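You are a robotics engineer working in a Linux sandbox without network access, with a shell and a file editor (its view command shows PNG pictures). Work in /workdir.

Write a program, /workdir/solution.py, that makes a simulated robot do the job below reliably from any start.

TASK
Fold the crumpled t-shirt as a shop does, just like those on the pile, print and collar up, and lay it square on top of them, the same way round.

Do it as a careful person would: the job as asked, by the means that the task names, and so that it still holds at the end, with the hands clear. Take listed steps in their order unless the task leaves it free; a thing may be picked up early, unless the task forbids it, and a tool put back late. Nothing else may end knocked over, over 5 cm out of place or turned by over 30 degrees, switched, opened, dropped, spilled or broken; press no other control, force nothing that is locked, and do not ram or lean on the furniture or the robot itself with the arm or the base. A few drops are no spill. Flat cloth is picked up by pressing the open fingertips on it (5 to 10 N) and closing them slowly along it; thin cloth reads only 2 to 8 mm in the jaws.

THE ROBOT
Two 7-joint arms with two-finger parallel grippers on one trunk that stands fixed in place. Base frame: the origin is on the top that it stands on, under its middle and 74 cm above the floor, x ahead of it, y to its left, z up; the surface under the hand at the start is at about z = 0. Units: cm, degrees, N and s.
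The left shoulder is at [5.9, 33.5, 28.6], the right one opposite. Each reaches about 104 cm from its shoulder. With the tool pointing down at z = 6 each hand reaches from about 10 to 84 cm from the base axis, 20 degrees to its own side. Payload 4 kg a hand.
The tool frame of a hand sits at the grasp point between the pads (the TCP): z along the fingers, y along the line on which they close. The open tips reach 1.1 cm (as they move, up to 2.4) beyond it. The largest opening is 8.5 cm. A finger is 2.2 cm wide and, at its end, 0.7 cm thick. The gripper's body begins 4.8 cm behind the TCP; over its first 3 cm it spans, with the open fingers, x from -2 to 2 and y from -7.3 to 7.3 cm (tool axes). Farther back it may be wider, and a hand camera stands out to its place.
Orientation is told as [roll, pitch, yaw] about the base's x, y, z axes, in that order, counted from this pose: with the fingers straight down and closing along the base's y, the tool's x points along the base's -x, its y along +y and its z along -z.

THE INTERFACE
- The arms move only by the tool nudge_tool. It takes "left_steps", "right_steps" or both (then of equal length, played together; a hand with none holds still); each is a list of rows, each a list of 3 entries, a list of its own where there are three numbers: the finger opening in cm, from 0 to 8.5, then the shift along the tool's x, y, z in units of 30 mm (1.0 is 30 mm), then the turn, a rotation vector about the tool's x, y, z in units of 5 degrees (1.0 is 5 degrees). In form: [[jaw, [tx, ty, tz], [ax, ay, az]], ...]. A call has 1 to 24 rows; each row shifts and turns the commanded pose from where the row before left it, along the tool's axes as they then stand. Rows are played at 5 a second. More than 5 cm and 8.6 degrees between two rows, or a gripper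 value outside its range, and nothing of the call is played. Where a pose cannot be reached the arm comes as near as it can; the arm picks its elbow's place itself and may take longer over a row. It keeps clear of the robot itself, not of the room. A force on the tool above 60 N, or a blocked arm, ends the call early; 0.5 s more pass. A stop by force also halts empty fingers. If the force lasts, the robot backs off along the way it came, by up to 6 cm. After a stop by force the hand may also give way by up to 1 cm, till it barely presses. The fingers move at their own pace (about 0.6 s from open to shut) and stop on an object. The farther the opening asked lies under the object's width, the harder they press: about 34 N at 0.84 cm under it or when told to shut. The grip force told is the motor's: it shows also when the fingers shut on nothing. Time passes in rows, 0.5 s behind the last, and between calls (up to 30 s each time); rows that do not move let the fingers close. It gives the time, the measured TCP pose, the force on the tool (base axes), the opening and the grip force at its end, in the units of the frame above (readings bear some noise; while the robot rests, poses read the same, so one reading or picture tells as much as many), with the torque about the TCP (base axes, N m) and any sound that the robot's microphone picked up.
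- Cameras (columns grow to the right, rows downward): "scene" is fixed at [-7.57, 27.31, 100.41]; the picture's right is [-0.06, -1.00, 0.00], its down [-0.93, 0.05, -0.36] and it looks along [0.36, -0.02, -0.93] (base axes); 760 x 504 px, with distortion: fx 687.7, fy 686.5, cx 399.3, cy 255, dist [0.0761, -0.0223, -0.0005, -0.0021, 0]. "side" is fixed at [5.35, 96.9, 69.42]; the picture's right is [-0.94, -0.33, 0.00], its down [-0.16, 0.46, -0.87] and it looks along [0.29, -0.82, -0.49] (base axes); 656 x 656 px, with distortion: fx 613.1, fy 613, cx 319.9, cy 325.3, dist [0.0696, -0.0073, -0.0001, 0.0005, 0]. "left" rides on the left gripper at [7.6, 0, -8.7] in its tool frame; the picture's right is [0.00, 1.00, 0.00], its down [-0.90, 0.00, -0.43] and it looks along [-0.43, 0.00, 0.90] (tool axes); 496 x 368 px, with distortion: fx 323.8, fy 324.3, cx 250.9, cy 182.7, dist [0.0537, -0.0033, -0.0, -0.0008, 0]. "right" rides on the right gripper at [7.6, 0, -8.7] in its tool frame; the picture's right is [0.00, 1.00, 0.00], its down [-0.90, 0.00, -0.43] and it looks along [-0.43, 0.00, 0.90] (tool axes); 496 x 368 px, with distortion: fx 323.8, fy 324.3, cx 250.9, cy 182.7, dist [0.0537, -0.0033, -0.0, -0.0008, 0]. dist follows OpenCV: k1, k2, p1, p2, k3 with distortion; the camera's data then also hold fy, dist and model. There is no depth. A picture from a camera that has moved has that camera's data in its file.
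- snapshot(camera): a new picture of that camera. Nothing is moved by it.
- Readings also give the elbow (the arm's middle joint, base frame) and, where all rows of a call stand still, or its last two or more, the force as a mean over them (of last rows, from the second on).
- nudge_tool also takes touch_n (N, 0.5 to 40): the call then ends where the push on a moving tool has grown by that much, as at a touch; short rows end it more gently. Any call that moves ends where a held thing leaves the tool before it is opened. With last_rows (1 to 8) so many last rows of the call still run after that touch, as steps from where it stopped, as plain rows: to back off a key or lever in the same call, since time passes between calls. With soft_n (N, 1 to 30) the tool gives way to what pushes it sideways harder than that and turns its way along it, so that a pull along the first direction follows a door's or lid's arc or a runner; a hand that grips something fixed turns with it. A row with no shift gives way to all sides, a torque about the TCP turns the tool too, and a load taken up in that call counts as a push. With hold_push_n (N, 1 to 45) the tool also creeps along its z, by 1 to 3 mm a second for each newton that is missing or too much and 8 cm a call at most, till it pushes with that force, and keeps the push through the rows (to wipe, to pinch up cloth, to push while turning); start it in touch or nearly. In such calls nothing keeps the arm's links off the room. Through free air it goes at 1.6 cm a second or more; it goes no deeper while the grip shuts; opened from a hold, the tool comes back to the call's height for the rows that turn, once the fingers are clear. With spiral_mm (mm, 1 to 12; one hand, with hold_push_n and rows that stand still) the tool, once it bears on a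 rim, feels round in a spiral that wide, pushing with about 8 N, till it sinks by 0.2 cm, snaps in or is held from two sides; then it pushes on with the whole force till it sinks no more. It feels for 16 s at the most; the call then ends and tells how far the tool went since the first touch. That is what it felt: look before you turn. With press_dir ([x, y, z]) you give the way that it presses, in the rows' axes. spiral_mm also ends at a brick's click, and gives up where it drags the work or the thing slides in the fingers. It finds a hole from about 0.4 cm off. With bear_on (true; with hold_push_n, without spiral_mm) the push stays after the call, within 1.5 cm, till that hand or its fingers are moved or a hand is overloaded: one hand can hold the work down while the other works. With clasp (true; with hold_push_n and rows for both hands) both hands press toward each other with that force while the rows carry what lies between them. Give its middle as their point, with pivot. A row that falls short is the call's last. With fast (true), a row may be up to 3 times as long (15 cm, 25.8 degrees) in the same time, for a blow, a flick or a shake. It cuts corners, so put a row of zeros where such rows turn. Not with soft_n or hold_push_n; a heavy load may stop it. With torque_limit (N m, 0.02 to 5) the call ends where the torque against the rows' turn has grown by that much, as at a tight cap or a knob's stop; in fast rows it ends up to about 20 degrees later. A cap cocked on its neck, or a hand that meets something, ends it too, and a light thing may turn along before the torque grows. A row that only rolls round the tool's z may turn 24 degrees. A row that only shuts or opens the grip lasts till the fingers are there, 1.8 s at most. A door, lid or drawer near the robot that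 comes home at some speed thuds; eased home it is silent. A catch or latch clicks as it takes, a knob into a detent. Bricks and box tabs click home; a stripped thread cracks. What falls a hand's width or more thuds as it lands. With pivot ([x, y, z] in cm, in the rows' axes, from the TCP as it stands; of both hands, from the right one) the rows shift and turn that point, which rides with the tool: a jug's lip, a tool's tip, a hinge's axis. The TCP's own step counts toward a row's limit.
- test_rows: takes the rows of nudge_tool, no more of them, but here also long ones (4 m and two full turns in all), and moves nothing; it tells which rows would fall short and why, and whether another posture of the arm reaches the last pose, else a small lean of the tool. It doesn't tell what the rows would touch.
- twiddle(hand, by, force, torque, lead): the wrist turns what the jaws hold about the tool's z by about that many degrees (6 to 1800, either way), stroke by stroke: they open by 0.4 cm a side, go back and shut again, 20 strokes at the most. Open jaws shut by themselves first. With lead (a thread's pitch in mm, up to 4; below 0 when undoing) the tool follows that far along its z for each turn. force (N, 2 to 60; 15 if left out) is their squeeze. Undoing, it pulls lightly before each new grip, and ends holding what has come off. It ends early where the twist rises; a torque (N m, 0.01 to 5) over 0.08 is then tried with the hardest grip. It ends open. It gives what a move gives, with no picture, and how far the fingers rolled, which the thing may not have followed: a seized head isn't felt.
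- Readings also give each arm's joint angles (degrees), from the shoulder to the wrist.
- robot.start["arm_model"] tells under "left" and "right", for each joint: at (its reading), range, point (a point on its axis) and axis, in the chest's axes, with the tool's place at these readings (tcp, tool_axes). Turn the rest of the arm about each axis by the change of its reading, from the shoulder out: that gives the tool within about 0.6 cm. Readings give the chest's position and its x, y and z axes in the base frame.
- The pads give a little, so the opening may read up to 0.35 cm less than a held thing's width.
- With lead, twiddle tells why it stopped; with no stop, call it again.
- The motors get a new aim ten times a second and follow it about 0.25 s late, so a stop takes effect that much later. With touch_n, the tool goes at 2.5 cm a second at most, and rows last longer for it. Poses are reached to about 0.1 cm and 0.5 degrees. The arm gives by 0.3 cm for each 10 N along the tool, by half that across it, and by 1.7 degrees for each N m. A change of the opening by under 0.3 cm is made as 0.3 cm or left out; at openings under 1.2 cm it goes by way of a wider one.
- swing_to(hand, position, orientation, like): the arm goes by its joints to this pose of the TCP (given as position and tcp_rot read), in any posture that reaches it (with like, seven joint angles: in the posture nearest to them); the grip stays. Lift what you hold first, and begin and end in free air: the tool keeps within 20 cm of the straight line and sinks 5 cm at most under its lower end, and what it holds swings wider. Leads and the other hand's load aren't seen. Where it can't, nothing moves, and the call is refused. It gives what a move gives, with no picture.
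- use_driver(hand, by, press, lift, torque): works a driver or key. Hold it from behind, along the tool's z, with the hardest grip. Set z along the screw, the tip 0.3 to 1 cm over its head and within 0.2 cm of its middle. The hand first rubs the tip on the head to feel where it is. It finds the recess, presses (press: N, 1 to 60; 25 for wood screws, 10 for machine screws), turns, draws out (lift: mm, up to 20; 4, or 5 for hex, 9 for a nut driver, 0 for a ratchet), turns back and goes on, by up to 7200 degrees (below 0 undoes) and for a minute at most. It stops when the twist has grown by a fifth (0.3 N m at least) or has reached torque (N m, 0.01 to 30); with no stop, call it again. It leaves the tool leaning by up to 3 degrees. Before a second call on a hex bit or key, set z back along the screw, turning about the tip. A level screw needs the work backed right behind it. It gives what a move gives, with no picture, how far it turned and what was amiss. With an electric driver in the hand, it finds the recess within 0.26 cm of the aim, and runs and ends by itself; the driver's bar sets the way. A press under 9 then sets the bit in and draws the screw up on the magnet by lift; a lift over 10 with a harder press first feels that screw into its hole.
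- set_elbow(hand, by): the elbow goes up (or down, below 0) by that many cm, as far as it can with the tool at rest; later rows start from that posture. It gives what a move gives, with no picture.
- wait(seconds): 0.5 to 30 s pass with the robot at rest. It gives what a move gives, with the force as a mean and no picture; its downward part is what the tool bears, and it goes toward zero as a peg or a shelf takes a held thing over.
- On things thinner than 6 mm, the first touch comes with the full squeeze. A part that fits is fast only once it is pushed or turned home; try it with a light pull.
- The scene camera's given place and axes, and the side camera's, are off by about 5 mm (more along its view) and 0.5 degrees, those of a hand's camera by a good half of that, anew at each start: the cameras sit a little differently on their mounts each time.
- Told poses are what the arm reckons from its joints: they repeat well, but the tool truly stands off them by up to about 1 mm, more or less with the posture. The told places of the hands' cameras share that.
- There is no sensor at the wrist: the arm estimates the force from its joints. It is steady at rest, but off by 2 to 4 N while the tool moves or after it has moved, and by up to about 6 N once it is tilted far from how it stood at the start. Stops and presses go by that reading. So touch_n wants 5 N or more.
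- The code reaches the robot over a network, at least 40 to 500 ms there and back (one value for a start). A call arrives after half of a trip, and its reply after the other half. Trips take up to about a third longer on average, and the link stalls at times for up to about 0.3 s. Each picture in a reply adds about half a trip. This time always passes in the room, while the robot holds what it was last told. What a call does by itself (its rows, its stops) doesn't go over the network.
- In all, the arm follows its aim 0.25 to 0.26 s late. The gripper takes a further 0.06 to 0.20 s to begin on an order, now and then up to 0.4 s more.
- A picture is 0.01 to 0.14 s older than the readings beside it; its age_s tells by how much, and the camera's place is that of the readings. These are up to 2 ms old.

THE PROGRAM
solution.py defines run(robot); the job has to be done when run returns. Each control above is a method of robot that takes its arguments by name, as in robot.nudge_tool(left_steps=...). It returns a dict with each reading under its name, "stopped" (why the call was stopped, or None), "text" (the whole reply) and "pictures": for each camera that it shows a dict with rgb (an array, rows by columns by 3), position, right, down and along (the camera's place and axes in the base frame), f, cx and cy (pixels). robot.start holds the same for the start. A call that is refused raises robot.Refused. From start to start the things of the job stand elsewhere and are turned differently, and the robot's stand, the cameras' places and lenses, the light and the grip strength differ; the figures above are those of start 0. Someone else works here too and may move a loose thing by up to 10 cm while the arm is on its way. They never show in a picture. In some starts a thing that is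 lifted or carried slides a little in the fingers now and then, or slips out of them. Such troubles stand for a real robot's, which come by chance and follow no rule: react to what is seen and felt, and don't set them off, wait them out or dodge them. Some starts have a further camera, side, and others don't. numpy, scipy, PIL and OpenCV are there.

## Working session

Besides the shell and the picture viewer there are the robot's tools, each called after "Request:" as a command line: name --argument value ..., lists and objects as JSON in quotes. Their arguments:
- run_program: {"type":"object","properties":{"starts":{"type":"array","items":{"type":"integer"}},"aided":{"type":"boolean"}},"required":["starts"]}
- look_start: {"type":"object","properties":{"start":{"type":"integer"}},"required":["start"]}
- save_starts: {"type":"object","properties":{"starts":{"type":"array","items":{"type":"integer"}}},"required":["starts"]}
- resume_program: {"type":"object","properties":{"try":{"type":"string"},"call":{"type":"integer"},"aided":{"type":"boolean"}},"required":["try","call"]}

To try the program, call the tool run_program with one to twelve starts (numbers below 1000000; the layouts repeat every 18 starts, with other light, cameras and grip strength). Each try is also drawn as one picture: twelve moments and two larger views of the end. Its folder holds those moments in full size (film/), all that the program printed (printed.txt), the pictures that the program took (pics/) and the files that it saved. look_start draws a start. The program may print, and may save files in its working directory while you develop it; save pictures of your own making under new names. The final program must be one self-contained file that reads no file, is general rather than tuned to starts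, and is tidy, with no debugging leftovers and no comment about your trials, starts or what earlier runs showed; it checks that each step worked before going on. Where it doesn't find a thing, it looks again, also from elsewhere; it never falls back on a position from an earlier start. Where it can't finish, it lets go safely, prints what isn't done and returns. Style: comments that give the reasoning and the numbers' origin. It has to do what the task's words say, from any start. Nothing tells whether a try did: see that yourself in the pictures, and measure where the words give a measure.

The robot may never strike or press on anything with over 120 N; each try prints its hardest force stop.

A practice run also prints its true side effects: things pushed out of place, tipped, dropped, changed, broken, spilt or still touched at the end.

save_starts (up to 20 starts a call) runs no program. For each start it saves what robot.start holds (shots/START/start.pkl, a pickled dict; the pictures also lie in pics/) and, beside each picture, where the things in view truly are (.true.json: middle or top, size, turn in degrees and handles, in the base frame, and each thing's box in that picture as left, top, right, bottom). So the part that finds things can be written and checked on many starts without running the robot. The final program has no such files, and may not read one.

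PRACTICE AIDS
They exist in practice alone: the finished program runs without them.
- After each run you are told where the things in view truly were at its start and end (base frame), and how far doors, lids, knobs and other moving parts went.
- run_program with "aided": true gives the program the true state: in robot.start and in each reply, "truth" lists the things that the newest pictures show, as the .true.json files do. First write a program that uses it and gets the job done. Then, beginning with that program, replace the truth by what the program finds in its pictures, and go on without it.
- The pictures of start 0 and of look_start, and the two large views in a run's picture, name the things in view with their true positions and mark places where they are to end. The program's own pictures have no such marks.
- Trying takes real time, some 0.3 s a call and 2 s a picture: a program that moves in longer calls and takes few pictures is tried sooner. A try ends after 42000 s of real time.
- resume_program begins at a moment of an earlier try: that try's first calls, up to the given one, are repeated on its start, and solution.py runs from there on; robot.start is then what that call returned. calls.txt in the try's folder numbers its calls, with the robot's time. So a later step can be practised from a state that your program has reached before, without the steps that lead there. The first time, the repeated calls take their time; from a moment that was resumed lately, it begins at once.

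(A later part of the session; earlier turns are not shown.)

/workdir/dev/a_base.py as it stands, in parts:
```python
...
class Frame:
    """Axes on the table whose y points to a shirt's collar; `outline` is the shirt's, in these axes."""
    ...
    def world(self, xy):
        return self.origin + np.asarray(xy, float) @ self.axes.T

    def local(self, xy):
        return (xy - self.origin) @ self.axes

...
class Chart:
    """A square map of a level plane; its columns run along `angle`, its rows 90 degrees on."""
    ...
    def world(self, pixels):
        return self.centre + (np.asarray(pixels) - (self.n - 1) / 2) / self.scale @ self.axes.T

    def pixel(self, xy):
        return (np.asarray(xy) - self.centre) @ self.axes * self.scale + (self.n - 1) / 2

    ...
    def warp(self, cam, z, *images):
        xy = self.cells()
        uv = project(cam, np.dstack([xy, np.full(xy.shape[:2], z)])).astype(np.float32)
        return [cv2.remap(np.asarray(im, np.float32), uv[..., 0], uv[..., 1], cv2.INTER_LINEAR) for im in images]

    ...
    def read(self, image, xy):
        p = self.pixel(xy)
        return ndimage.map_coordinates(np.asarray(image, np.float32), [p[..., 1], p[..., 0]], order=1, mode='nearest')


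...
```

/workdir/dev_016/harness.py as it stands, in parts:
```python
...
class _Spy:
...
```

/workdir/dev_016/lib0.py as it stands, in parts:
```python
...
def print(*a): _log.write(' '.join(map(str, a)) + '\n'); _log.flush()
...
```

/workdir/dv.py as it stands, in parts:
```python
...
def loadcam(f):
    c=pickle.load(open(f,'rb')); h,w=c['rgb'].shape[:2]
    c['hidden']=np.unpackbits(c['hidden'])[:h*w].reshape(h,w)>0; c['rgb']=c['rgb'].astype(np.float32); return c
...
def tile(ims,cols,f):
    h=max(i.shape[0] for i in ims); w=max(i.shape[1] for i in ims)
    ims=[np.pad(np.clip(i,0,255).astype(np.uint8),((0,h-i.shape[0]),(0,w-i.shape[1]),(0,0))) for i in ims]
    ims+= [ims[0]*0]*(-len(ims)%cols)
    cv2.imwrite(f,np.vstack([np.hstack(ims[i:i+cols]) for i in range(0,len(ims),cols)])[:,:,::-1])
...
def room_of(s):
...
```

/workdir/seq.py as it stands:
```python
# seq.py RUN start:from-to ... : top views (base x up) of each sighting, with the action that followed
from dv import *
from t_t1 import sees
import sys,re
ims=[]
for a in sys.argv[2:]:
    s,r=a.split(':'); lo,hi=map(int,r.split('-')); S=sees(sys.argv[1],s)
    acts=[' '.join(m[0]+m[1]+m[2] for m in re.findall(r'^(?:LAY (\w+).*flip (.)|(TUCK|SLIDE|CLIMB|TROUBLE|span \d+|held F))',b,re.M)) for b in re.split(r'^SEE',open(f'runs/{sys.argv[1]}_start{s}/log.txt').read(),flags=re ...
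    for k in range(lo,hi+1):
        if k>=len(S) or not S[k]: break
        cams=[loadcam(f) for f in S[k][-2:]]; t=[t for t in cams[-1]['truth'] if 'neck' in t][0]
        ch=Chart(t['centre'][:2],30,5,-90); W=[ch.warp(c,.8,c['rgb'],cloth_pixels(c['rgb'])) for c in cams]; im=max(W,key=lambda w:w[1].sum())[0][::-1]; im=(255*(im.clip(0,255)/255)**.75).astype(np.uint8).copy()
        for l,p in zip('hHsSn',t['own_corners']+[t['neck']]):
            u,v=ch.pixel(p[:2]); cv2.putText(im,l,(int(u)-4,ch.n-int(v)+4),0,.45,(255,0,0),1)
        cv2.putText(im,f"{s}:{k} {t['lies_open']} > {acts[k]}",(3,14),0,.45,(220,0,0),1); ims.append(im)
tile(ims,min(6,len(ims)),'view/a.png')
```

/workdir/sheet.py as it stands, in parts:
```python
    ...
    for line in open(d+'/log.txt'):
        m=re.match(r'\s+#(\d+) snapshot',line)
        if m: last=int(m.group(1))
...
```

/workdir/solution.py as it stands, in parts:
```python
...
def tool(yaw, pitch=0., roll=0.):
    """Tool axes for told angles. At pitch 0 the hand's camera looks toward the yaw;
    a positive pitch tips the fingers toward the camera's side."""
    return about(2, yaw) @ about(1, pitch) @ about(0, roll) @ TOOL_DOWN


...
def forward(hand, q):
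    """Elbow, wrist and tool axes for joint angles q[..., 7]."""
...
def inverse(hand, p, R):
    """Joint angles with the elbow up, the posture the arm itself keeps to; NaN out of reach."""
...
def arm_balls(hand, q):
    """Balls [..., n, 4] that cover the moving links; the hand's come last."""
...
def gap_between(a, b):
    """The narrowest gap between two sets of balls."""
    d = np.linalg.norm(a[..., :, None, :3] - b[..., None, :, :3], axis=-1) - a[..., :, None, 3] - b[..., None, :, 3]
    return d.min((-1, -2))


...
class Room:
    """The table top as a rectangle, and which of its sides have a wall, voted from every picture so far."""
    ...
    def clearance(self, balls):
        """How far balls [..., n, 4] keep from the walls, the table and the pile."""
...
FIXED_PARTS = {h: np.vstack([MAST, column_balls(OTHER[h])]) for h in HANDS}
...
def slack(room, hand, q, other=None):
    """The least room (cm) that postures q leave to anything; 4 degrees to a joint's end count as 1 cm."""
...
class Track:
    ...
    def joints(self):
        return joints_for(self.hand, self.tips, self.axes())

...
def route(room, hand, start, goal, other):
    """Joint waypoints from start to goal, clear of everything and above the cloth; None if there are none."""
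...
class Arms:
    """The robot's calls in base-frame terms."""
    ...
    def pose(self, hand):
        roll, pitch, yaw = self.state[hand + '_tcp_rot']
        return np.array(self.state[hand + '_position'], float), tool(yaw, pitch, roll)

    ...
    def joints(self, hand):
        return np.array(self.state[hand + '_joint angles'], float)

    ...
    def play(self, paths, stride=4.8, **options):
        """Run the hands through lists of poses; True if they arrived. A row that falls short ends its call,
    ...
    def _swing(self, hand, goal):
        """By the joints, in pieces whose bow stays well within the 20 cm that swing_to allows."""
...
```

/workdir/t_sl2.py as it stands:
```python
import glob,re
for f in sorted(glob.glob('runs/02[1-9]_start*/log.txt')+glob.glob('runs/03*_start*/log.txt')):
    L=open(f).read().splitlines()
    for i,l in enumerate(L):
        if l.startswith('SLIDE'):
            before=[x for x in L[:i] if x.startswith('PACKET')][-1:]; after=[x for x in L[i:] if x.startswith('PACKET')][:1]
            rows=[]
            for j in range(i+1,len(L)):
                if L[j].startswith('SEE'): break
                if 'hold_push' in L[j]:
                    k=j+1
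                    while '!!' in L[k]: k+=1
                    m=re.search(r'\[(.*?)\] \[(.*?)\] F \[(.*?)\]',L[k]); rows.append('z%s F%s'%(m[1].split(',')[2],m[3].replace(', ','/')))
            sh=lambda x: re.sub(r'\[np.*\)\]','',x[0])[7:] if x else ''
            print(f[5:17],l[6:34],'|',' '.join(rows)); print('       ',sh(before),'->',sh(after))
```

View /workdir/view/a.png

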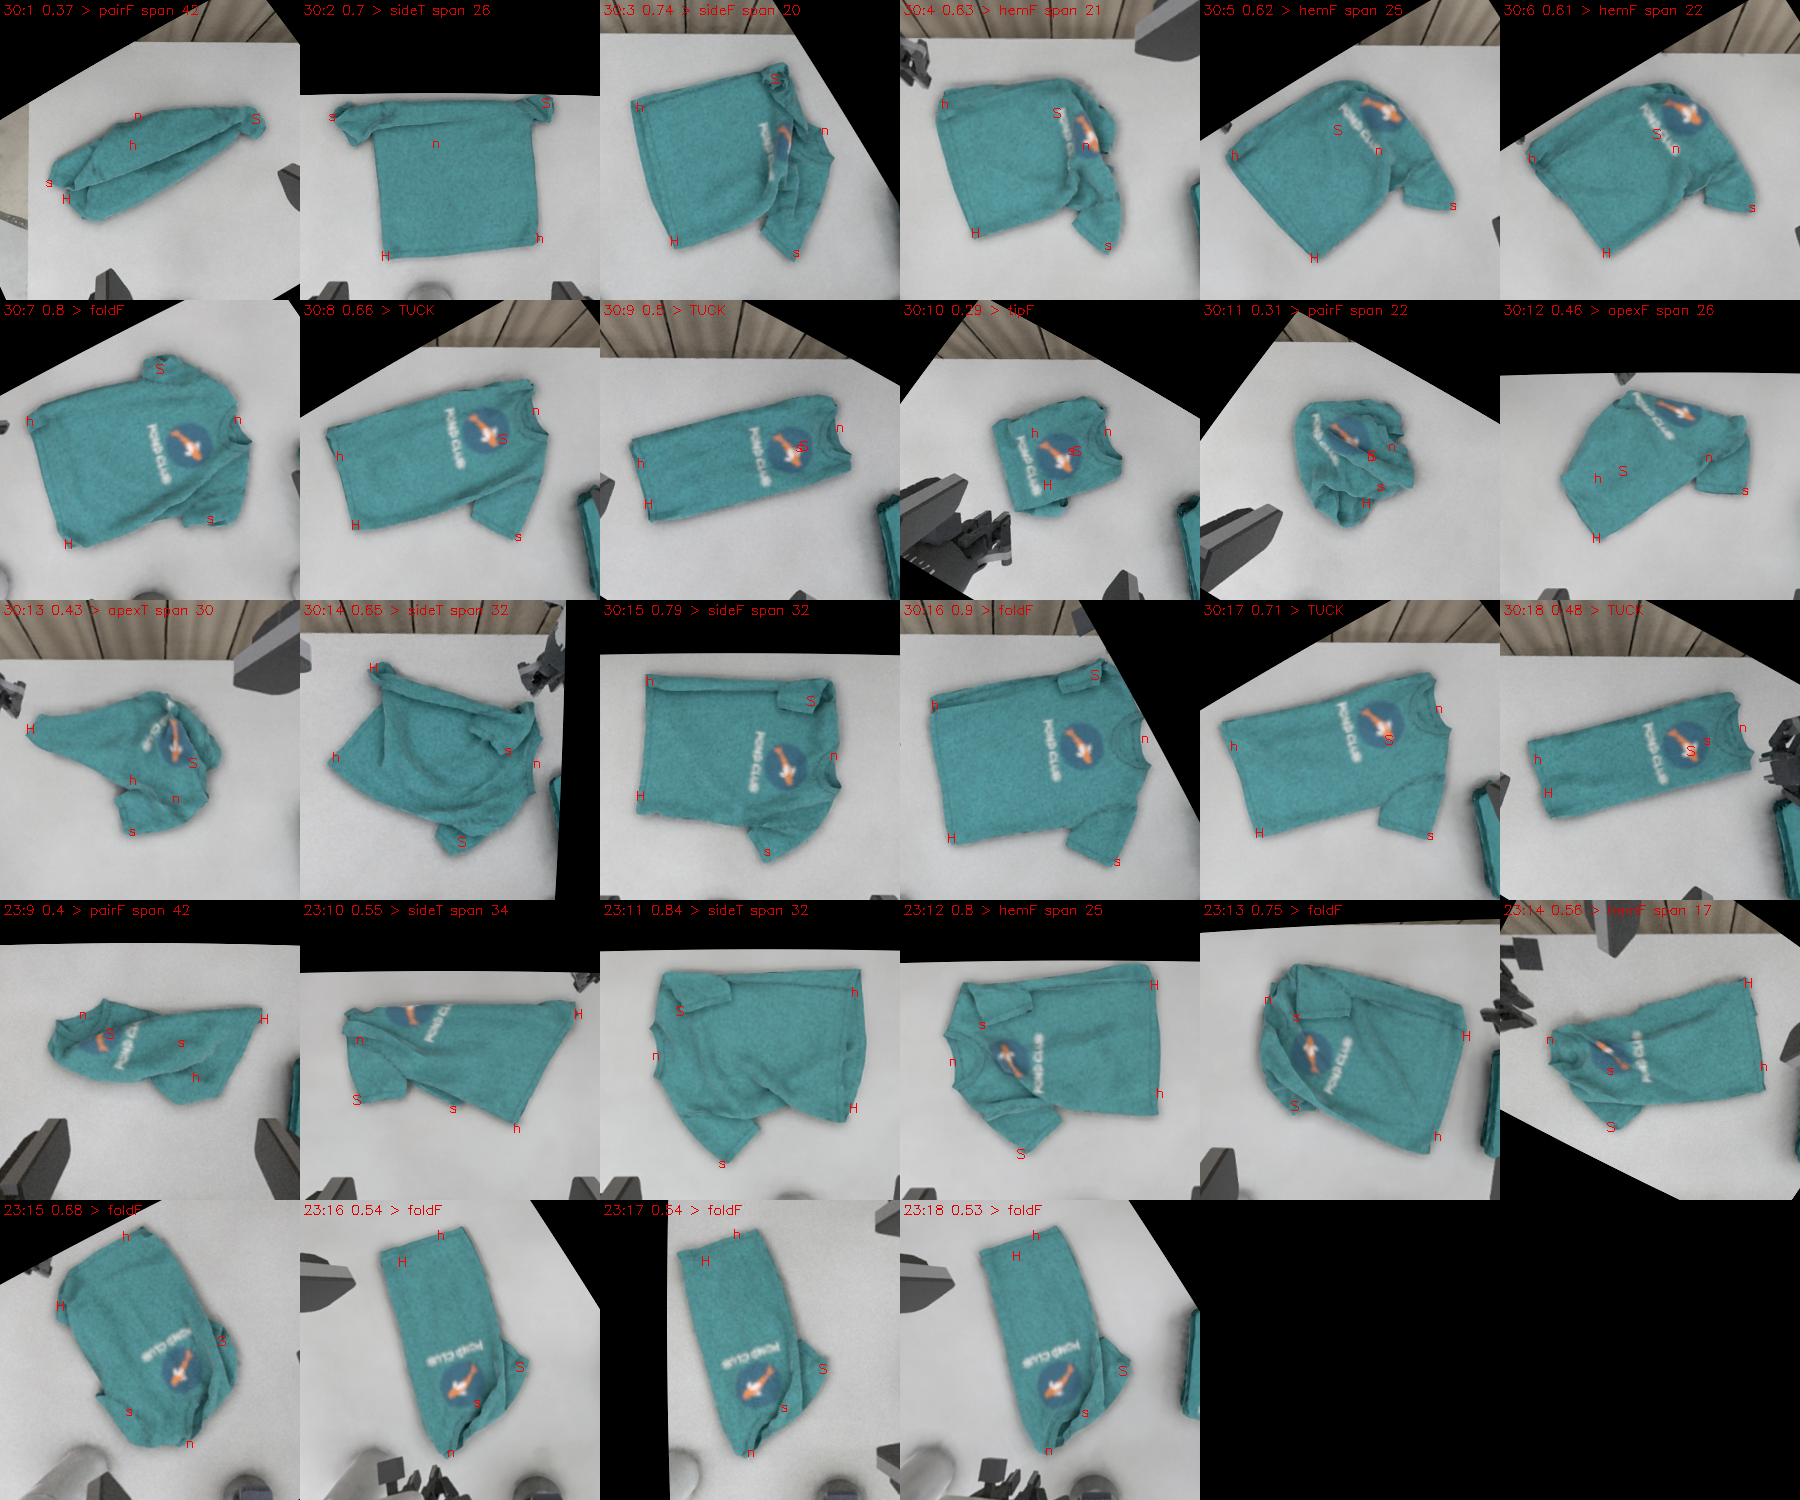

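```bash
cd /workdir && cat > t_hem.py <<'E'
from dv import *
import re,sys,ast
ims=[]
for f in sorted(sum((glob.glob(f'runs/{r}_start*/log.txt') for r in sys.argv[1:]),[])):
    L=open(f).read().splitlines(); d=f[:-8]
    for i,l in enumerate(L):
        if not l.startswith('CLIMB'): continue
        see=[x for x in L[:i] if x.startswith('SEE')][-1]; T=ast.literal_eval(see[see.index('['):]); pk=[x for x in L[:i] if x.startswith('PACKET')][-1]
        j=next((j for j in range(i,len(L)) if L[j].startswith(('ON PILE','FAULT'))),None)
        if j is None: continue
        n=int(re.findall(r'#(\d+) snapshot','\n'.join(L[:j]))[-1]); c=loadcam(f'{d}/cam{n:03d}.pkl'); P=sorted([t for t in c['truth'] if 'folded' in t['name']],key=lambda t:-t['centre'][2]); t=[t for t in c['truth'] if 'neck' in t][0]
        F=Frame(np.array(P[0]['centre'][:2]),P[0]['yaw']+90)
        m=re.search(r'\[ *(\S+) +(\S+) *\] (-?\d+)$',pk); B=Frame(F.world((float(m[1]),float(m[2]))),F.collar+float(m[3]))
        print(d[5:],'berth',m[0],'before',B.local(np.array(T[1]+[T[2]])[:,:2]).round().astype(int).tolist(),'after',np.c_[F.local(np.array(t['own_corners']+[t['neck']])[:,:2]),np.array(t['own_corners']+[t['neck']])[:,2]].round().astype(int).tolist(),L[j][8:])
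        ch=Chart(P[0]['centre'][:2],17,9,P[0]['yaw']); im=ch.warp(c,7.5,c['rgb'])[0]; im=(255*(im.clip(0,255)/255)**.75).astype(np.uint8).copy()
        cv2.polylines(im,[ch.pixel(F.world(np.array([(-1,-1),(1,-1),(1,1),(-1,1)])*(9.45,11.45))).astype(np.int32)],True,(255,0,0),1); im=im[::-1].copy()
        for k,p in zip('hHsSn',t['own_corners']+[t['neck']]):
            u,v=ch.pixel(p[:2]); cv2.putText(im,k,(int(u)-4,ch.n-int(v)+4),0,.45,(255,255,0),1)
        cv2.putText(im,d[5:],(3,14),0,.45,(220,0,0),1); ims.append(im)
tile(ims,min(6,len(ims)),'view/a.png')
E
OMP_NUM_THREADS=1 python t_hem.py 023 024
```

```text
023_start0 berth [-2.5 28.2] -19 before [[-17, -6], [-13, -15], [5, 3], [0, 0], [2, 10]] after [[-14, -6, 0], [-9, -6, 6], [9, 6, 7], [3, 6, 7], [11, 12, 5]] [5.4 3.2] turn -36.0 over 3.7
023_start10 berth [-0.1 27.4] 2 before [[-2, -3], [3, -3], [-4, 3], [0, 4], [-1, 11]] after [[-4, 4, 7], [3, 7, 7], [-3, 7, 6], [1, 7, 8], [-1, 12, 5]] [-0.6  1.4] turn -1.0 over 1.4
023_start11 berth [-3.1 27.9] -6 before [[-2, -2], [4, -3], [5, 2], [-4, 2], [1, 11]] after [[-3, 7, 6], [6, 4, 7], [4, 4, 6], [-4, 3, 9], [1, 12, 6]] [0.3 0.5] turn -4.0 over 1.4
023_start15 berth [-2.1 27. ] 2 before [[-3, -2], [5, -1], [3, 3], [-3, 4], [0, 11]] after [[-3, 7, 7], [11, 6, 4], [3, 5, 7], [-3, 4, 8], [-1, 11, 6]] [-1.   0.6] turn 0.0 over 2.2
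023_start6 berth [-4.  26.4] -5 before [[-7, -5], [2, -5], [0, 2], [-6, 0], [-2, 10]] after [[-7, 7, 7], [3, 8, 7], [0, 6, 7], [-5, 1, 9], [0, 12, 6]] [0.8 0.4] turn -1.0 over 0.7
023_start9 berth [-3.1 26.5] -1 before [[-3, -4], [1, -4], [4, 2], [-1, 2], [-1, 11]] after [[-4, 8, 7], [2, 8, 8], [5, 1, 9], [-1, 3, 7], [0, 11, 6]] [-0.4  0.5] turn -2.0 over 1.2
024_start18 berth [-1. 27.] 5 before [[-8, -6], [5, -3], [2, 2], [0, 1], [-4, 9]] after [[-6, 6, 7], [7, 7, 8], [4, 5, 8], [2, 3, 7], [-1, 9, 6]] [-0.5 -1.2] turn 0.0 over [0.7 0.2] [ 1.4 -0.6]
024_start19 berth [-0.4 27. ] -2 before [[-6, -3], [0, -2], [-3, 2], [-5, 1], [-2, 11]] after [[-7, 7, 7], [1, 6, 8], [-2, 2, 8], [-4, 1, 7], [-2, 10, 6]] [ 0.  -0.5] turn 8.0 over [0.4 0.4] [-0.6 -0.1]
024_start20 berth [-3.  27.5] 0 before [[-5, -3], [3, -1], [-3, 2], [0, 1], [1, 11]] after [[-5, 5, 7], [3, 6, 7], [-3, 5, 6], [0, 3, 7], [-3, 11, 6]] [-0.9 -0.3] turn 5.0 over [1.2 1.4] [-0.1  1.2]
024_start26 berth [-3.7 27.9] 3 before [[-3, -3], [6, -1], [-2, 5], [-4, 4], [-1, 12]] after [[-3, 6, 7], [7, 6, 7], [0, 7, 6], [-1, 7, 6], [-2, 12, 6]] [-0.3 -0.1] turn 3.0 over [0.9 0.7] [2.2 1.2]
024_start31 berth [ 0.2 28.3] 5 before [[-10, -5], [0, -4], [-8, 3], [3, 1], [0, 10]] after [[-10, 5, 5], [2, 7, 7], [-7, 4, 7], [3, 3, 8], [-1, 11, 6]] [-0.   0.5] turn 6.0 over [0.9 0.4] [0.2 1.2]
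024_start35 berth [-0.1 25.6] -19 before [[-4, -6], [-1, -4], [0, 3], [0, 0], [-2, 10]] after [[-3, 6, 8], [4, 3, 7], [1, 4, 8], [3, 2, 7], [-1, 11, 6]] [-0.8  0.3] turn 3.0 over [-0.3  1.2] [-0.6  0.9]
```

View /workdir/view/a.png

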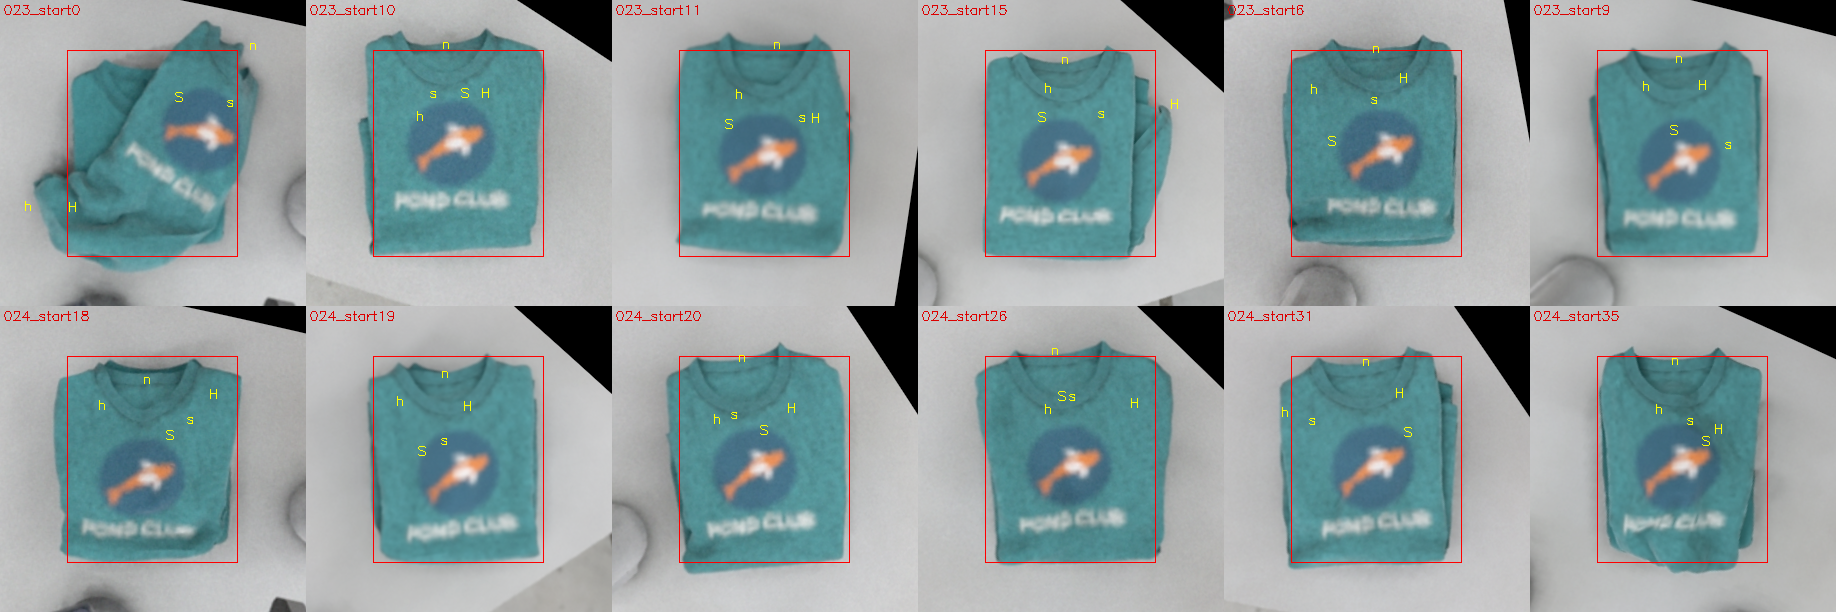

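```bash
cd /workdir && OMP_NUM_THREADS=1 python seq.py 024 34:1-18 25:1-4 25:11-18
```

```text
(no output)
```

View /workdir/view/a.png

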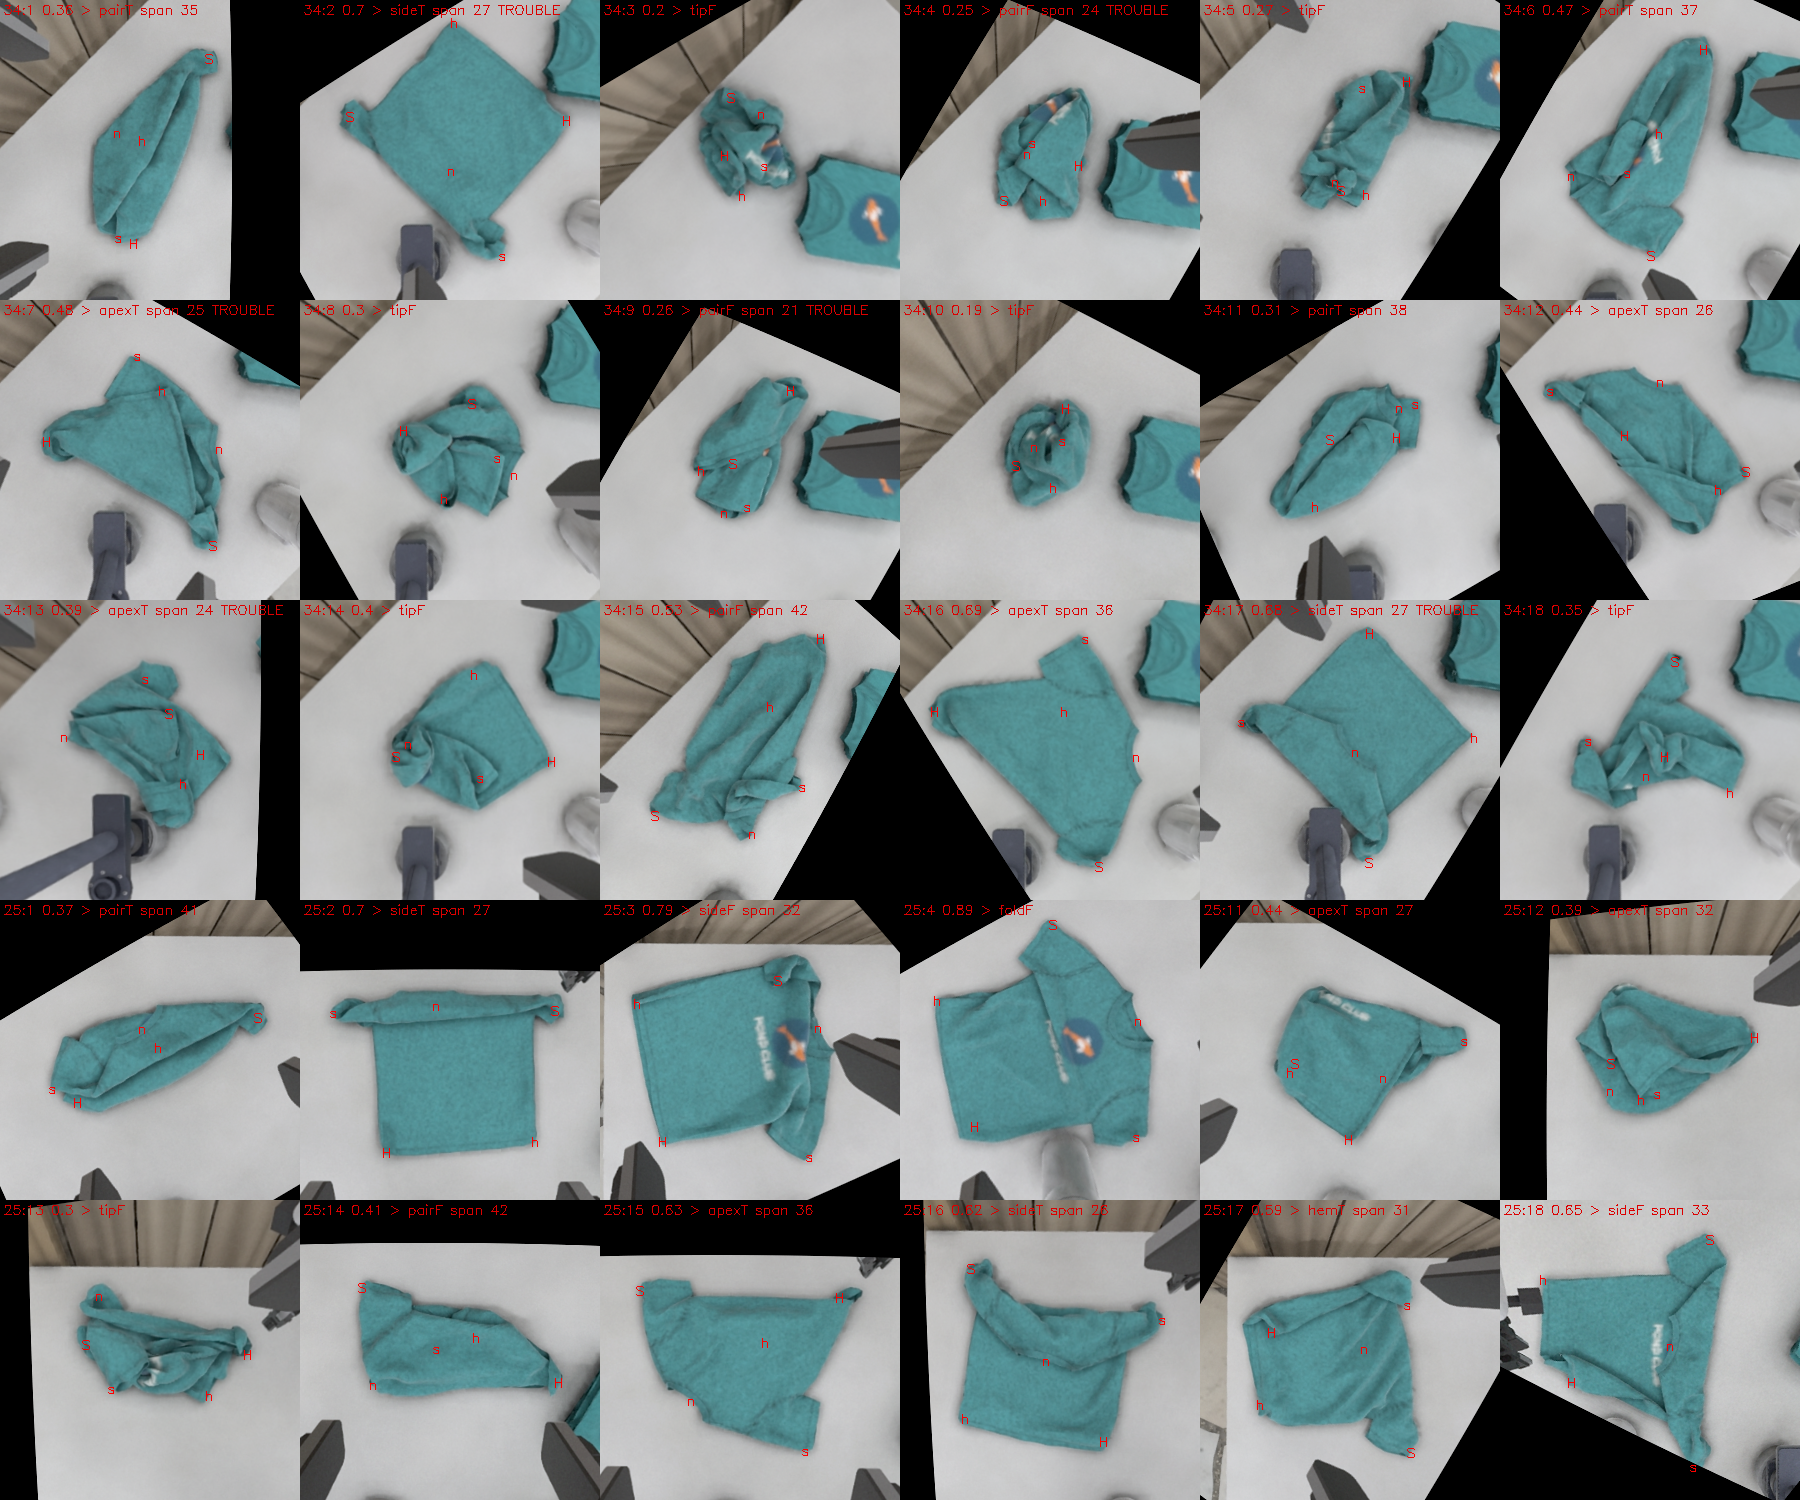

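```bash
cd /workdir
cat > t_g.py <<'E'
from dv import *
for l,r in (([47,36,-12,71,-37,60,36],[-10,9,-15,108,-38,57,-1]),([72,19,9,120,-3,43,105],[54,35,4,119,-10,77,-73]),([54,39,6,44,-1,100,-33],[37,-2,12,104,13,88,-57]),([47,21,-23,119,13,44,87],[54,36,3,118,-10,77,-73]),([54,24,-14,128,7,33,126],[17,76,-78,120,32,79,-107]),([24,45,-74,64,43,98,101],[50,5,26,99,6,98,-54])):
    a,b=arm_balls('left',l),arm_balls('right',r); d=np.linalg.norm(a[:,None,:3]-b[:,:3],axis=-1)-a[:,None,3]-b[:,3]
    print('arms %.1f'%d.min(),np.unravel_index(d.argmin(),d.shape),'fixed %.1f %.1f'%(gap_between(a,FIXED_PARTS['left']),gap_between(b,FIXED_PARTS['right'])))
room,_=room_of(16); print('wall',room.clearance(arm_balls('left',[32,32,-41,42,32,84,64])))
room,_=room_of(8); print('wall',room.clearance(arm_balls('left',[24,45,-74,64,43,98,101])))
room,_=room_of(15); q=np.array([-84,67,-65,130,-4,9,46.]); o=arm_balls('left',[75,58,2,44,-2,78,-58]); b=arm_balls('right',q)
print(slack(room,'right',q,o),slack(room,'right',q),room.clearance(b),(b[:,2]-b[:,3]).min(),forward('right',q)[0],slack(room,'left',np.array([75,58,2,44,-2,78,-58.]),b))
print(route(room,'right',q,np.array([0,-10,0,100,0,90,0.]),o),route(room,'left',np.array([75,58,2,44,-2,78,-58.]),np.array([0,-10,0,100,0,90,0.]),b))
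E
python t_g.py
cat > dev/x5.py <<'E'

def run(robot):
    robot=_Spy(robot); arms=Arms(robot,Room())
    def dev(h):
        q=arms.joints(h); n=inverse(h,*arms.pose(h)); e,en=forward(h,q)[0],forward(h,n)[0]
        print('DEV',h,'%.1f'%np.linalg.norm(e-en),'dz %.1f'%(en[2]-e[2]),q.round(),n.round(),arms.pose(h)[0],arms.state['t']); return en[2]-e[2]
    def go(h,pts):
        arms.play({h:[(np.array(p[:3],float),tool(p[3])) for p in pts]})
    for h,s in (('right',-1),('left',1)):
        arms._swing(h,inverse(h,np.array([30,s*5,30.]),tool(180-s*50)))
        go(h,[(32,s*25,30,180-s*20),(30,s*45,25,180),(40,s*55,22,180+s*20)]); dz=dev(h)
        arms.state=robot.set_elbow(hand=h,by=float(dz+1)); dev(h)
        go(h,[(40,s*30,40,180),(38,s*5,45,180-s*40)]); dz=dev(h)
        arms.state=robot.set_elbow(hand=h,by=15); dev(h)
        go(h,[(32,s*25,16,180-s*20),(28,s*50,16,180+s*20)]); dz=dev(h)
        arms.state=robot.set_elbow(hand=h,by=30); dev(h)
        arms._swing(h,np.array([-40,-10,0,100,0,90,0.]))
E
cat build.sh; cat dev/[a-h]_*.py dev/harness.py dev/x5.py > solution.py
```

```text
arms -2.1 (np.int64(19), np.int64(17)) fixed 11.9 26.7
arms -0.0 (np.int64(22), np.int64(9)) fixed 11.2 13.3
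arms 0.5 (np.int64(22), np.int64(22)) fixed 23.2 22.5
arms -1.2 (np.int64(22), np.int64(9)) fixed 11.5 12.7
arms -3.8 (np.int64(20), np.int64(22)) fixed 8.6 4.6
arms -4.1 (np.int64(22), np.int64(22)) fixed 25.2 21.2
wall -0.6175813453988042
wall -2.168112401924496
-1.25 -1.25 9.078894803085138 8.078894803085138 [ 10.05081812 -71.54095995  45.04978051] 3.6
None [array([  0., -10.,   0., 100.,   0.,  90.,   0.])]
#!/bin/bash
cd /workdir; cat dev/[a-h]_*.py "$@" dev/harness.py > solution.py; python3 -c "import ast;ast.parse(open('solution.py').read())"
```

Request:
run_program --starts '[3]'

```text
start 3: the program ran to its end; ended at 51 s after 16 calls; force stops 0; side effects: none; picture: runs/025_start3/film.png
truly, at the start (base frame, cm): teal t-shirt middle [22.8, -1.2, 2.6], its own corners (two of the hem, then the upper outer ends) [[24.7, -1.6, 0.1], [20.6, 3.6, 0.1], [17.9, 6.9, 0.5], [30.3, -7.6, 0.1]], the middle of its top edge [21.3, 10.2, 0.1], 24% lying open; folded teal t-shirt middle [28.6, -36.4, 5.2], turned -56.0 degrees; folded teal t-shirt middle [28.4, -36.9, 3.1], turned -55.0 degrees; folded teal t-shirt middle [29.2, -37.0, 1.0], turned -57.0 degrees
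truly, at the end (base frame, cm): teal t-shirt middle [22.8, -1.2, 2.6], its own corners (two of the hem, then the upper outer ends) [[24.7, -1.6, 0.1], [20.6, 3.6, 0.1], [17.9, 6.9, 0.5], [30.3, -7.6, 0.1]], the middle of its top edge [21.3, 10.2, 0.1], 24% lying open; folded teal t-shirt middle [28.6, -36.4, 5.2], turned -56.0 degrees; folded teal t-shirt middle [28.4, -36.9, 3.1], turned -55.0 degrees; folded teal t-shirt middle [29.2, -37.0, 1.0], turned -57.0 degrees
```

```bash
cd /workdir && grep -v "^        \(left\|right\|truth\)" runs/025_start3/log.txt | cut -c1-250
```

```text
   #1 swing_to {'hand': 'right', 'like': [49.0, 9.0, 0.0, 98.0, -0.0, 73.0, 1.0]} t=7.8 real=4 
   #2 nudge_tool {'right_steps': 14} t=11.3 real=7 
DEV right 8.2 dz 0.8 [ -1.  22.  44. 102. -16.  63.  30.] [-33.  18.   0. 101.  -0.  61.  13.] [ 39.98 -55.03  22.03] 11.3
   #3 set_elbow {'hand': 'right', 'by': 1.769374512207932} t=12.4 real=7 
DEV right 6.7 dz 0.5 [ -6.  20.  37. 102. -14.  62.  27.] [-33.  18.   0. 101.   0.  60.  13.] [ 39.97 -55.02  22.05] 12.4
   #4 nudge_tool {'right_steps': 13} t=16.4 real=9 
DEV right 0.7 dz -0.0 [ 45.  16.   6.  61.  -2. 103.   0.] [ 41.  16.   0.  61.  -0. 103.  -1.] [37.97 -5.14 44.97] 16.4
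   #5 set_elbow {'hand': 'right', 'by': 15} t=17.2 real=10 
      !! right hand out of reach, approached as far as the arm can: row 1
DEV right 0.7 dz -0.0 [ 45.  16.   6.  61.  -2. 103.   0.] [ 41.  16.   0.  61.  -0. 103.  -1.] [37.98 -5.14 44.96] 17.2
   #6 nudge_tool {'right_steps': 14} t=21.4 real=13 
DEV right 4.1 dz 0.1 [ -2.  10.  40. 130.  -9.  43.  29.] [-37.   9.   0. 129.   0.  42.  17.] [ 28.12 -49.78  15.98] 21.4
   #7 set_elbow {'hand': 'right', 'by': 30} t=22.3 real=13 
      !! right hand out of reach, approached as far as the arm can: row 1
DEV right 4.1 dz 0.1 [ -2.  10.  40. 130.  -9.  43.  29.] [-37.   9.   0. 129.   0.  42.  17.] [ 28.12 -49.78  15.99] 22.3
   #8 swing_to {'hand': 'right', 'like': [-40.0, -10.0, 0.0, 100.0, 0.0, 90.0, 0.0]} t=26.1 real=16 
   #9 swing_to {'hand': 'left', 'like': [49.0, 9.0, 0.0, 98.0, 0.0, 73.0, 1.0]} t=35.1 real=21 
   #10 nudge_tool {'left_steps': 14} t=38.6 real=23 
DEV left 8.5 dz 0.8 [ -0.  22.  45. 103. -17.  62.  32.] [-33.  18.   0. 102.  -0.  60.  13.] [39.83 55.14 21.95] 38.6
   #11 set_elbow {'hand': 'left', 'by': 1.8424628249307489} t=39.8 real=24 
DEV left 6.9 dz 0.5 [ -5.  20.  38. 103. -14.  62.  28.] [-33.  18.   0. 102.  -0.  60.  13.] [39.89 55.08 21.97] 39.8
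   #12 nudge_tool {'left_steps': 13} t=42.9 real=25 
DEV left 0.4 dz -0.0 [ 44.  17.   3.  60.  -1. 103.  -0.] [ 42.  17.   0.  60.   0. 103.  -1.] [38.04  4.8  44.9 ] 42.9
   #13 set_elbow {'hand': 'left', 'by': 15} t=43.8 real=26 
      !! left hand out of reach, approached as far as the arm can: row 1
DEV left 0.4 dz -0.0 [ 43.  16.   4.  61.  -1. 103.  -0.] [ 41.  17.   0.  61.   0. 103.  -2.] [38.08  4.89 44.8 ] 43.8
   #14 nudge_tool {'left_steps': 14} t=47.3 real=28 
DEV left 4.2 dz 0.1 [ -3.  10.  40. 130.  -9.  43.  30.] [-38.   9.   0. 128.   0.  42.  18.] [28.   50.08 15.97] 47.3
   #15 set_elbow {'hand': 'left', 'by': 30} t=48.2 real=29 
      !! left hand out of reach, approached as far as the arm can: row 1
DEV left 4.2 dz 0.1 [ -3.  10.  40. 130.  -9.  43.  30.] [-38.   9.   0. 129.   0.  42.  18.] [27.99 50.01 15.99] 48.2
   #16 swing_to {'hand': 'left', 'like': [-40.0, -10.0, 0.0, 100.0, 0.0, 90.0, 0.0]} t=51.3 real=31 
```

```bash
cd /workdir && cp -r dev dev_024 && cat ed.py dry.py fake.py && python - <<'E'
from dv import *
for h,a,b in (('right',[-1,22,44,102,-16,63,30],[-33,18,0,101,0,61,13]),('left',[32,32,-41,42,32,84,64],None),('left',[24,45,-74,64,43,98,101],None),('right',[-84,67,-65,130,-4,9,46],None)):
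    a=np.array(a,float); _,w,R=forward(h,a); p=w+31*R[:,2]; b=inverse(h,p,R); _,w2,R2=forward(h,np.linspace(a,b,9)); d=w2+31*R2[...,2]-p
    print(b.round(),np.linalg.norm(d,axis=1).max().round(1),d[4].round(1),np.linalg.norm(forward(h,a)[0]-forward(h,b)[0]).round(1))
E
```

```text
def sub(f,*pairs):
    f='/workdir/dev/'+f+'.py'; s=open(f).read()
    for a,b in zip(pairs[::2],pairs[1::2]):
        assert s.count(a)==1,(f,a,s.count(a))
        s=s.replace(a,b)
    open(f,'w').write(s)
"""dry run of solution.py on a kinematic stand-in with an ideal shirt: dry.py starts..."""
import sys,os,pickle,time,numpy as np,cv2
sys.path.insert(0,'/workdir')
from fake import Fake
import dv
def dry(i,face_up=True,mirror=1):
    G={}; exec(open('/workdir/solution.py').read(),G)
    src,t=dv.room_of(i); P=G['PATTERN']; T2=G['turn2']; H=G['heading']; Fr=G['Frame']
    S=dict(poly=np.array(t['centre'][:2])+np.array([H(a)*(11+2*np.cos(np.radians(4*a))) for a in range(0,360,10)]),up=False,frame=None,whole=False,draw=[])
    def survey(arms,*a):
        arms.room.__dict__.update({k:v for k,v in src.__dict__.items() if k not in('chart','pile','waiting','ease')})
        arms.room.pile=G['Pile'](src.pile.centre-2.25*H(src.pile.collar),src.pile.collar,6.2); return np.array(t['centre'][:2])
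    G['survey']=survey; G['Room'].add=lambda s,c:None; G['Room'].fit=lambda s:None; G['note_pile']=lambda r,c:True
    def init(s,room,cams,near,z):
        s.chart=ch=G['Chart'](near,62,4); s.mask=ch.fill(S['poly']); s.known=s.mask|True; s.rgb=np.zeros((ch.n,ch.n,3),np.float32)
        s.blue=G['shrink'](s.mask,30)&S['up']; s.area=s.mask.sum()/16; s.points=ch.cells()[s.mask]; s.cut_off=[]; s.centre=s.points.mean(0)
        s.outline=ch.world(max(cv2.findContours(s.mask.astype(np.uint8),cv2.RETR_EXTERNAL,cv2.CHAIN_APPROX_NONE)[0],key=len)[:,0])
        s.print=(S['frame'].world(G['DISC']),S['frame'].collar,4.7) if S['up'] and S['whole'] else None
    G['Sighting'].__init__=init
    def show(title,carry):
        d=dv.Draw(src,title); d.poly(S['poly'],(0,160,0)); d.carry(carry); S['draw'].append(d); return d
    perform=G['Lay'].perform
    def lay(s,arms,*a,**k):
        d=show(f'{i} {type(s).__name__} {s.cost:.1f}',s.carry)
        r=perform(s,arms,*a,**k); A=T2(s.toward-90)
        if not s.two: S['poly']=s.end+np.array([(0,2),(8,-10),(9,-25),(0,-43),(-8,-25),(-6,-10)])@A.T
        elif s.splay:
            a,b=np.array([24.2,-10]),np.array([-15.8,-41.2]); part=np.array([a,(13.5,-2.8),(5.2,1),(0,0),(-5.2,1),(-13.5,-2.8),(-24.2,-10),(-19,-18),(-15.8,-16.6),b])
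            ends=[t.tips[-1,:2] for t in s.carry.tracks]; u=G['unit'](ends[0]-ends[1]); e=G['unit'](a-b); n=np.array([-e[1],e[0]])
            S['poly']=s.end+((part-(a+b)/2)@e)[:,None]*u-((part-(a+b)/2)@n)[:,None]*H(s.toward); S['up']=face_up
        else:
            S['frame']=s.frame(s.end,s.toward); S['local']=L=P.copy(); S['up']^=bool(s.flip); S['whole']=True
            sd=np.sign(s.middle[0])
            if s.known and abs(s.middle[0])>5: L[:,0]=sd*np.minimum(sd*L[:,0],8.2)
            S['poly']=S['frame'].world(L)
        d.poly(S['poly'],(0,0,0)); return r
    G['Lay'].perform=lay
    co=G['carry_out']
    def carry_out(arms,carry,*a,**k):
        show(f'{i} carry {carry.strain:.1f}',carry)
        r=co(arms,carry,*a,**k); L=S['local']; L[:,0]=np.clip(L[:,0],-9,9)
        if a[1]==4: L[:,1]=np.maximum(L[:,1],-22); S['frame']=Fr(S['frame'].world((0,-4)),S['frame'].collar)
        S['poly']=S['frame'].world(L); return r
    G['carry_out']=carry_out
    sl=G['slide']
    def slide(arms,poses):
        d=dv.Draw(src,f'{i} slide'); d.poly(S['poly'],(0,160,0)); d.line(poses[:,:2],(255,0,0)); S['draw'].append(d)
        p=sl(arms,poses); k=poses[np.linalg.norm(poses[:,:2]-p,axis=1).argmin()]; S['frame']=Fr(k[:2]+10.5*H(k[2]),k[2]); S['poly']=S['frame'].world(S['local']); d.poly(S['poly'],(0,0,0)); return p
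    G['slide']=slide; G['fault_on_pile']=lambda *a:None
    st=G['Job'].stack
    def stack(s,c,p): show(f'{i} climb {c.carry.strain:.1f}',c.carry); return st(s,c,p)
    G['Job'].stack=stack; G['Fit'].face_up=lambda s:S['up']
    r=Fake(i,G); r.st['stopped']=None; t0=time.time(); G['run'](r)
    print('==',i,'%.0f s'%(time.time()-t0)); os.system("grep -v '^   [ #]\\|^SEE\\|^FOLD\\|^held\\|^span\\|^OPEN\\|^PACK\\|^FAULT\\|^  opt\\|^VARI\\|^  File\\|^Traceb' log.txt | cut -c1-170")
    ims=[cv2.resize(d.im,(300,300),interpolation=cv2.INTER_AREA) for d in S['draw']]; pickle.dump(ims,open('draw.pkl','wb'))
    return G,S
if __name__=='__main__':
    os.chdir('/workdir')
    if sys.argv[1]=='view':
        rows=[pickle.load(open(f'/tmp/fk{i}/draw.pkl','rb'))[:9] for i in sys.argv[2:]]; n=max(map(len,rows))
        dv.tile([im for r in rows for im in r+[r[0]*0]*(n-len(r))],n,'view/a.png'); sys.exit()
    for i in map(int,sys.argv[1:]):
        os.chdir('/workdir'); os.makedirs(f'/tmp/fk{i}',exist_ok=True); dv.room_of(i); os.chdir(f'/tmp/fk{i}'); dry(i,face_up=not os.environ.get('DOWN')); sys.stdout.flush()
"""kinematic stand-in for quick offline checks of the planning code"""
import pickle,json,numpy as np,glob,sys,os
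class Fake:
    class Refused(Exception): pass
    def __init__(s,i,G):
        s.G=G; s.start=pickle.load(open(f'/workdir/shots/{i}/start.pkl','rb')); s.st=dict(s.start)
        T={}
        for f in sorted(glob.glob(f'/workdir/shots/{i}/pics/*.true.json')):
            for t in json.load(open(f))['things']: T[tuple(t['centre'])]=t
        s.start['truth']=list(T.values()); s.st['text']=''
    def _set(s,h,p,R,q):
        s.st=dict(s.st); s.st[h+'_position']=np.round(p,2).tolist(); s.st[h+'_tcp_rot']=s.G['told_angles'](R).round(1).tolist(); s.st[h+'_joint angles']=list(q)
    def swing_to(s,hand,position,orientation,like):
        s._set(hand,position,s.G['tool'](orientation[2],orientation[1],orientation[0]),like); return s.st
    def nudge_tool(s,**kw):
        G=s.G
        for h in('left','right'):
            if h+'_steps' in kw:
                r=s.st[h+'_tcp_rot']; p=np.array(s.st[h+'_position']); R=G['tool'](r[2],r[1],r[0])
                for j,t,a in kw[h+'_steps']:
                    p=p+R@np.array(t)*3; R=R@G['Rotation'].from_rotvec(np.array(a)*5,degrees=True).as_matrix()
                s._set(h,p,R,G['inverse'](h,p,R)); s.st[h+'_finger_gap']=max(j,.4)
        return s.st
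    def wait(s,seconds): return s.st
    def snapshot(s,camera):
        cam=dict(s.start['pictures'][camera]); cam['rgb']=cam['rgb']*0+1
        if camera in('left','right'):
            r=s.st[camera+'_tcp_rot']; R=s.G['tool'](r[2],r[1],r[0]); cam.update(position=s.st[camera+'_position']+R@s.G['LENS'],right=R[:,1],down=R@(-.902,0,-.431),along=R@(-.431,0,.902))
        return {'pictures':{camera:cam}}
if __name__=='__main__':
    os.makedirs('/tmp/fk',exist_ok=True); os.chdir('/tmp/fk')
    for i in map(int,sys.argv[1:]):
        G={}; exec(open('/workdir/solution.py').read(),G); G['run'](Fake(i,G)); print('==',i); os.system("grep -v '^        ' log.txt | cut -c1-150")
[-33.  17.   0. 102.   1.  61.  12.] 0.9 [-0.4  0.2 -0.8] 8.5
[48. 29.  0. 42.  4. 80. 75.] 1.1 [-0.2 -0.1 -1. ] 6.3
[ 55.  30.   0.  64.  -0.  86. 131.] 3.8 [-1.9  0.5 -3.3] 17.3
[-42.  44.   0. 130. -84.  58. 122.] 12.5 [-10.1   5.8  -4.5] 29.5
```

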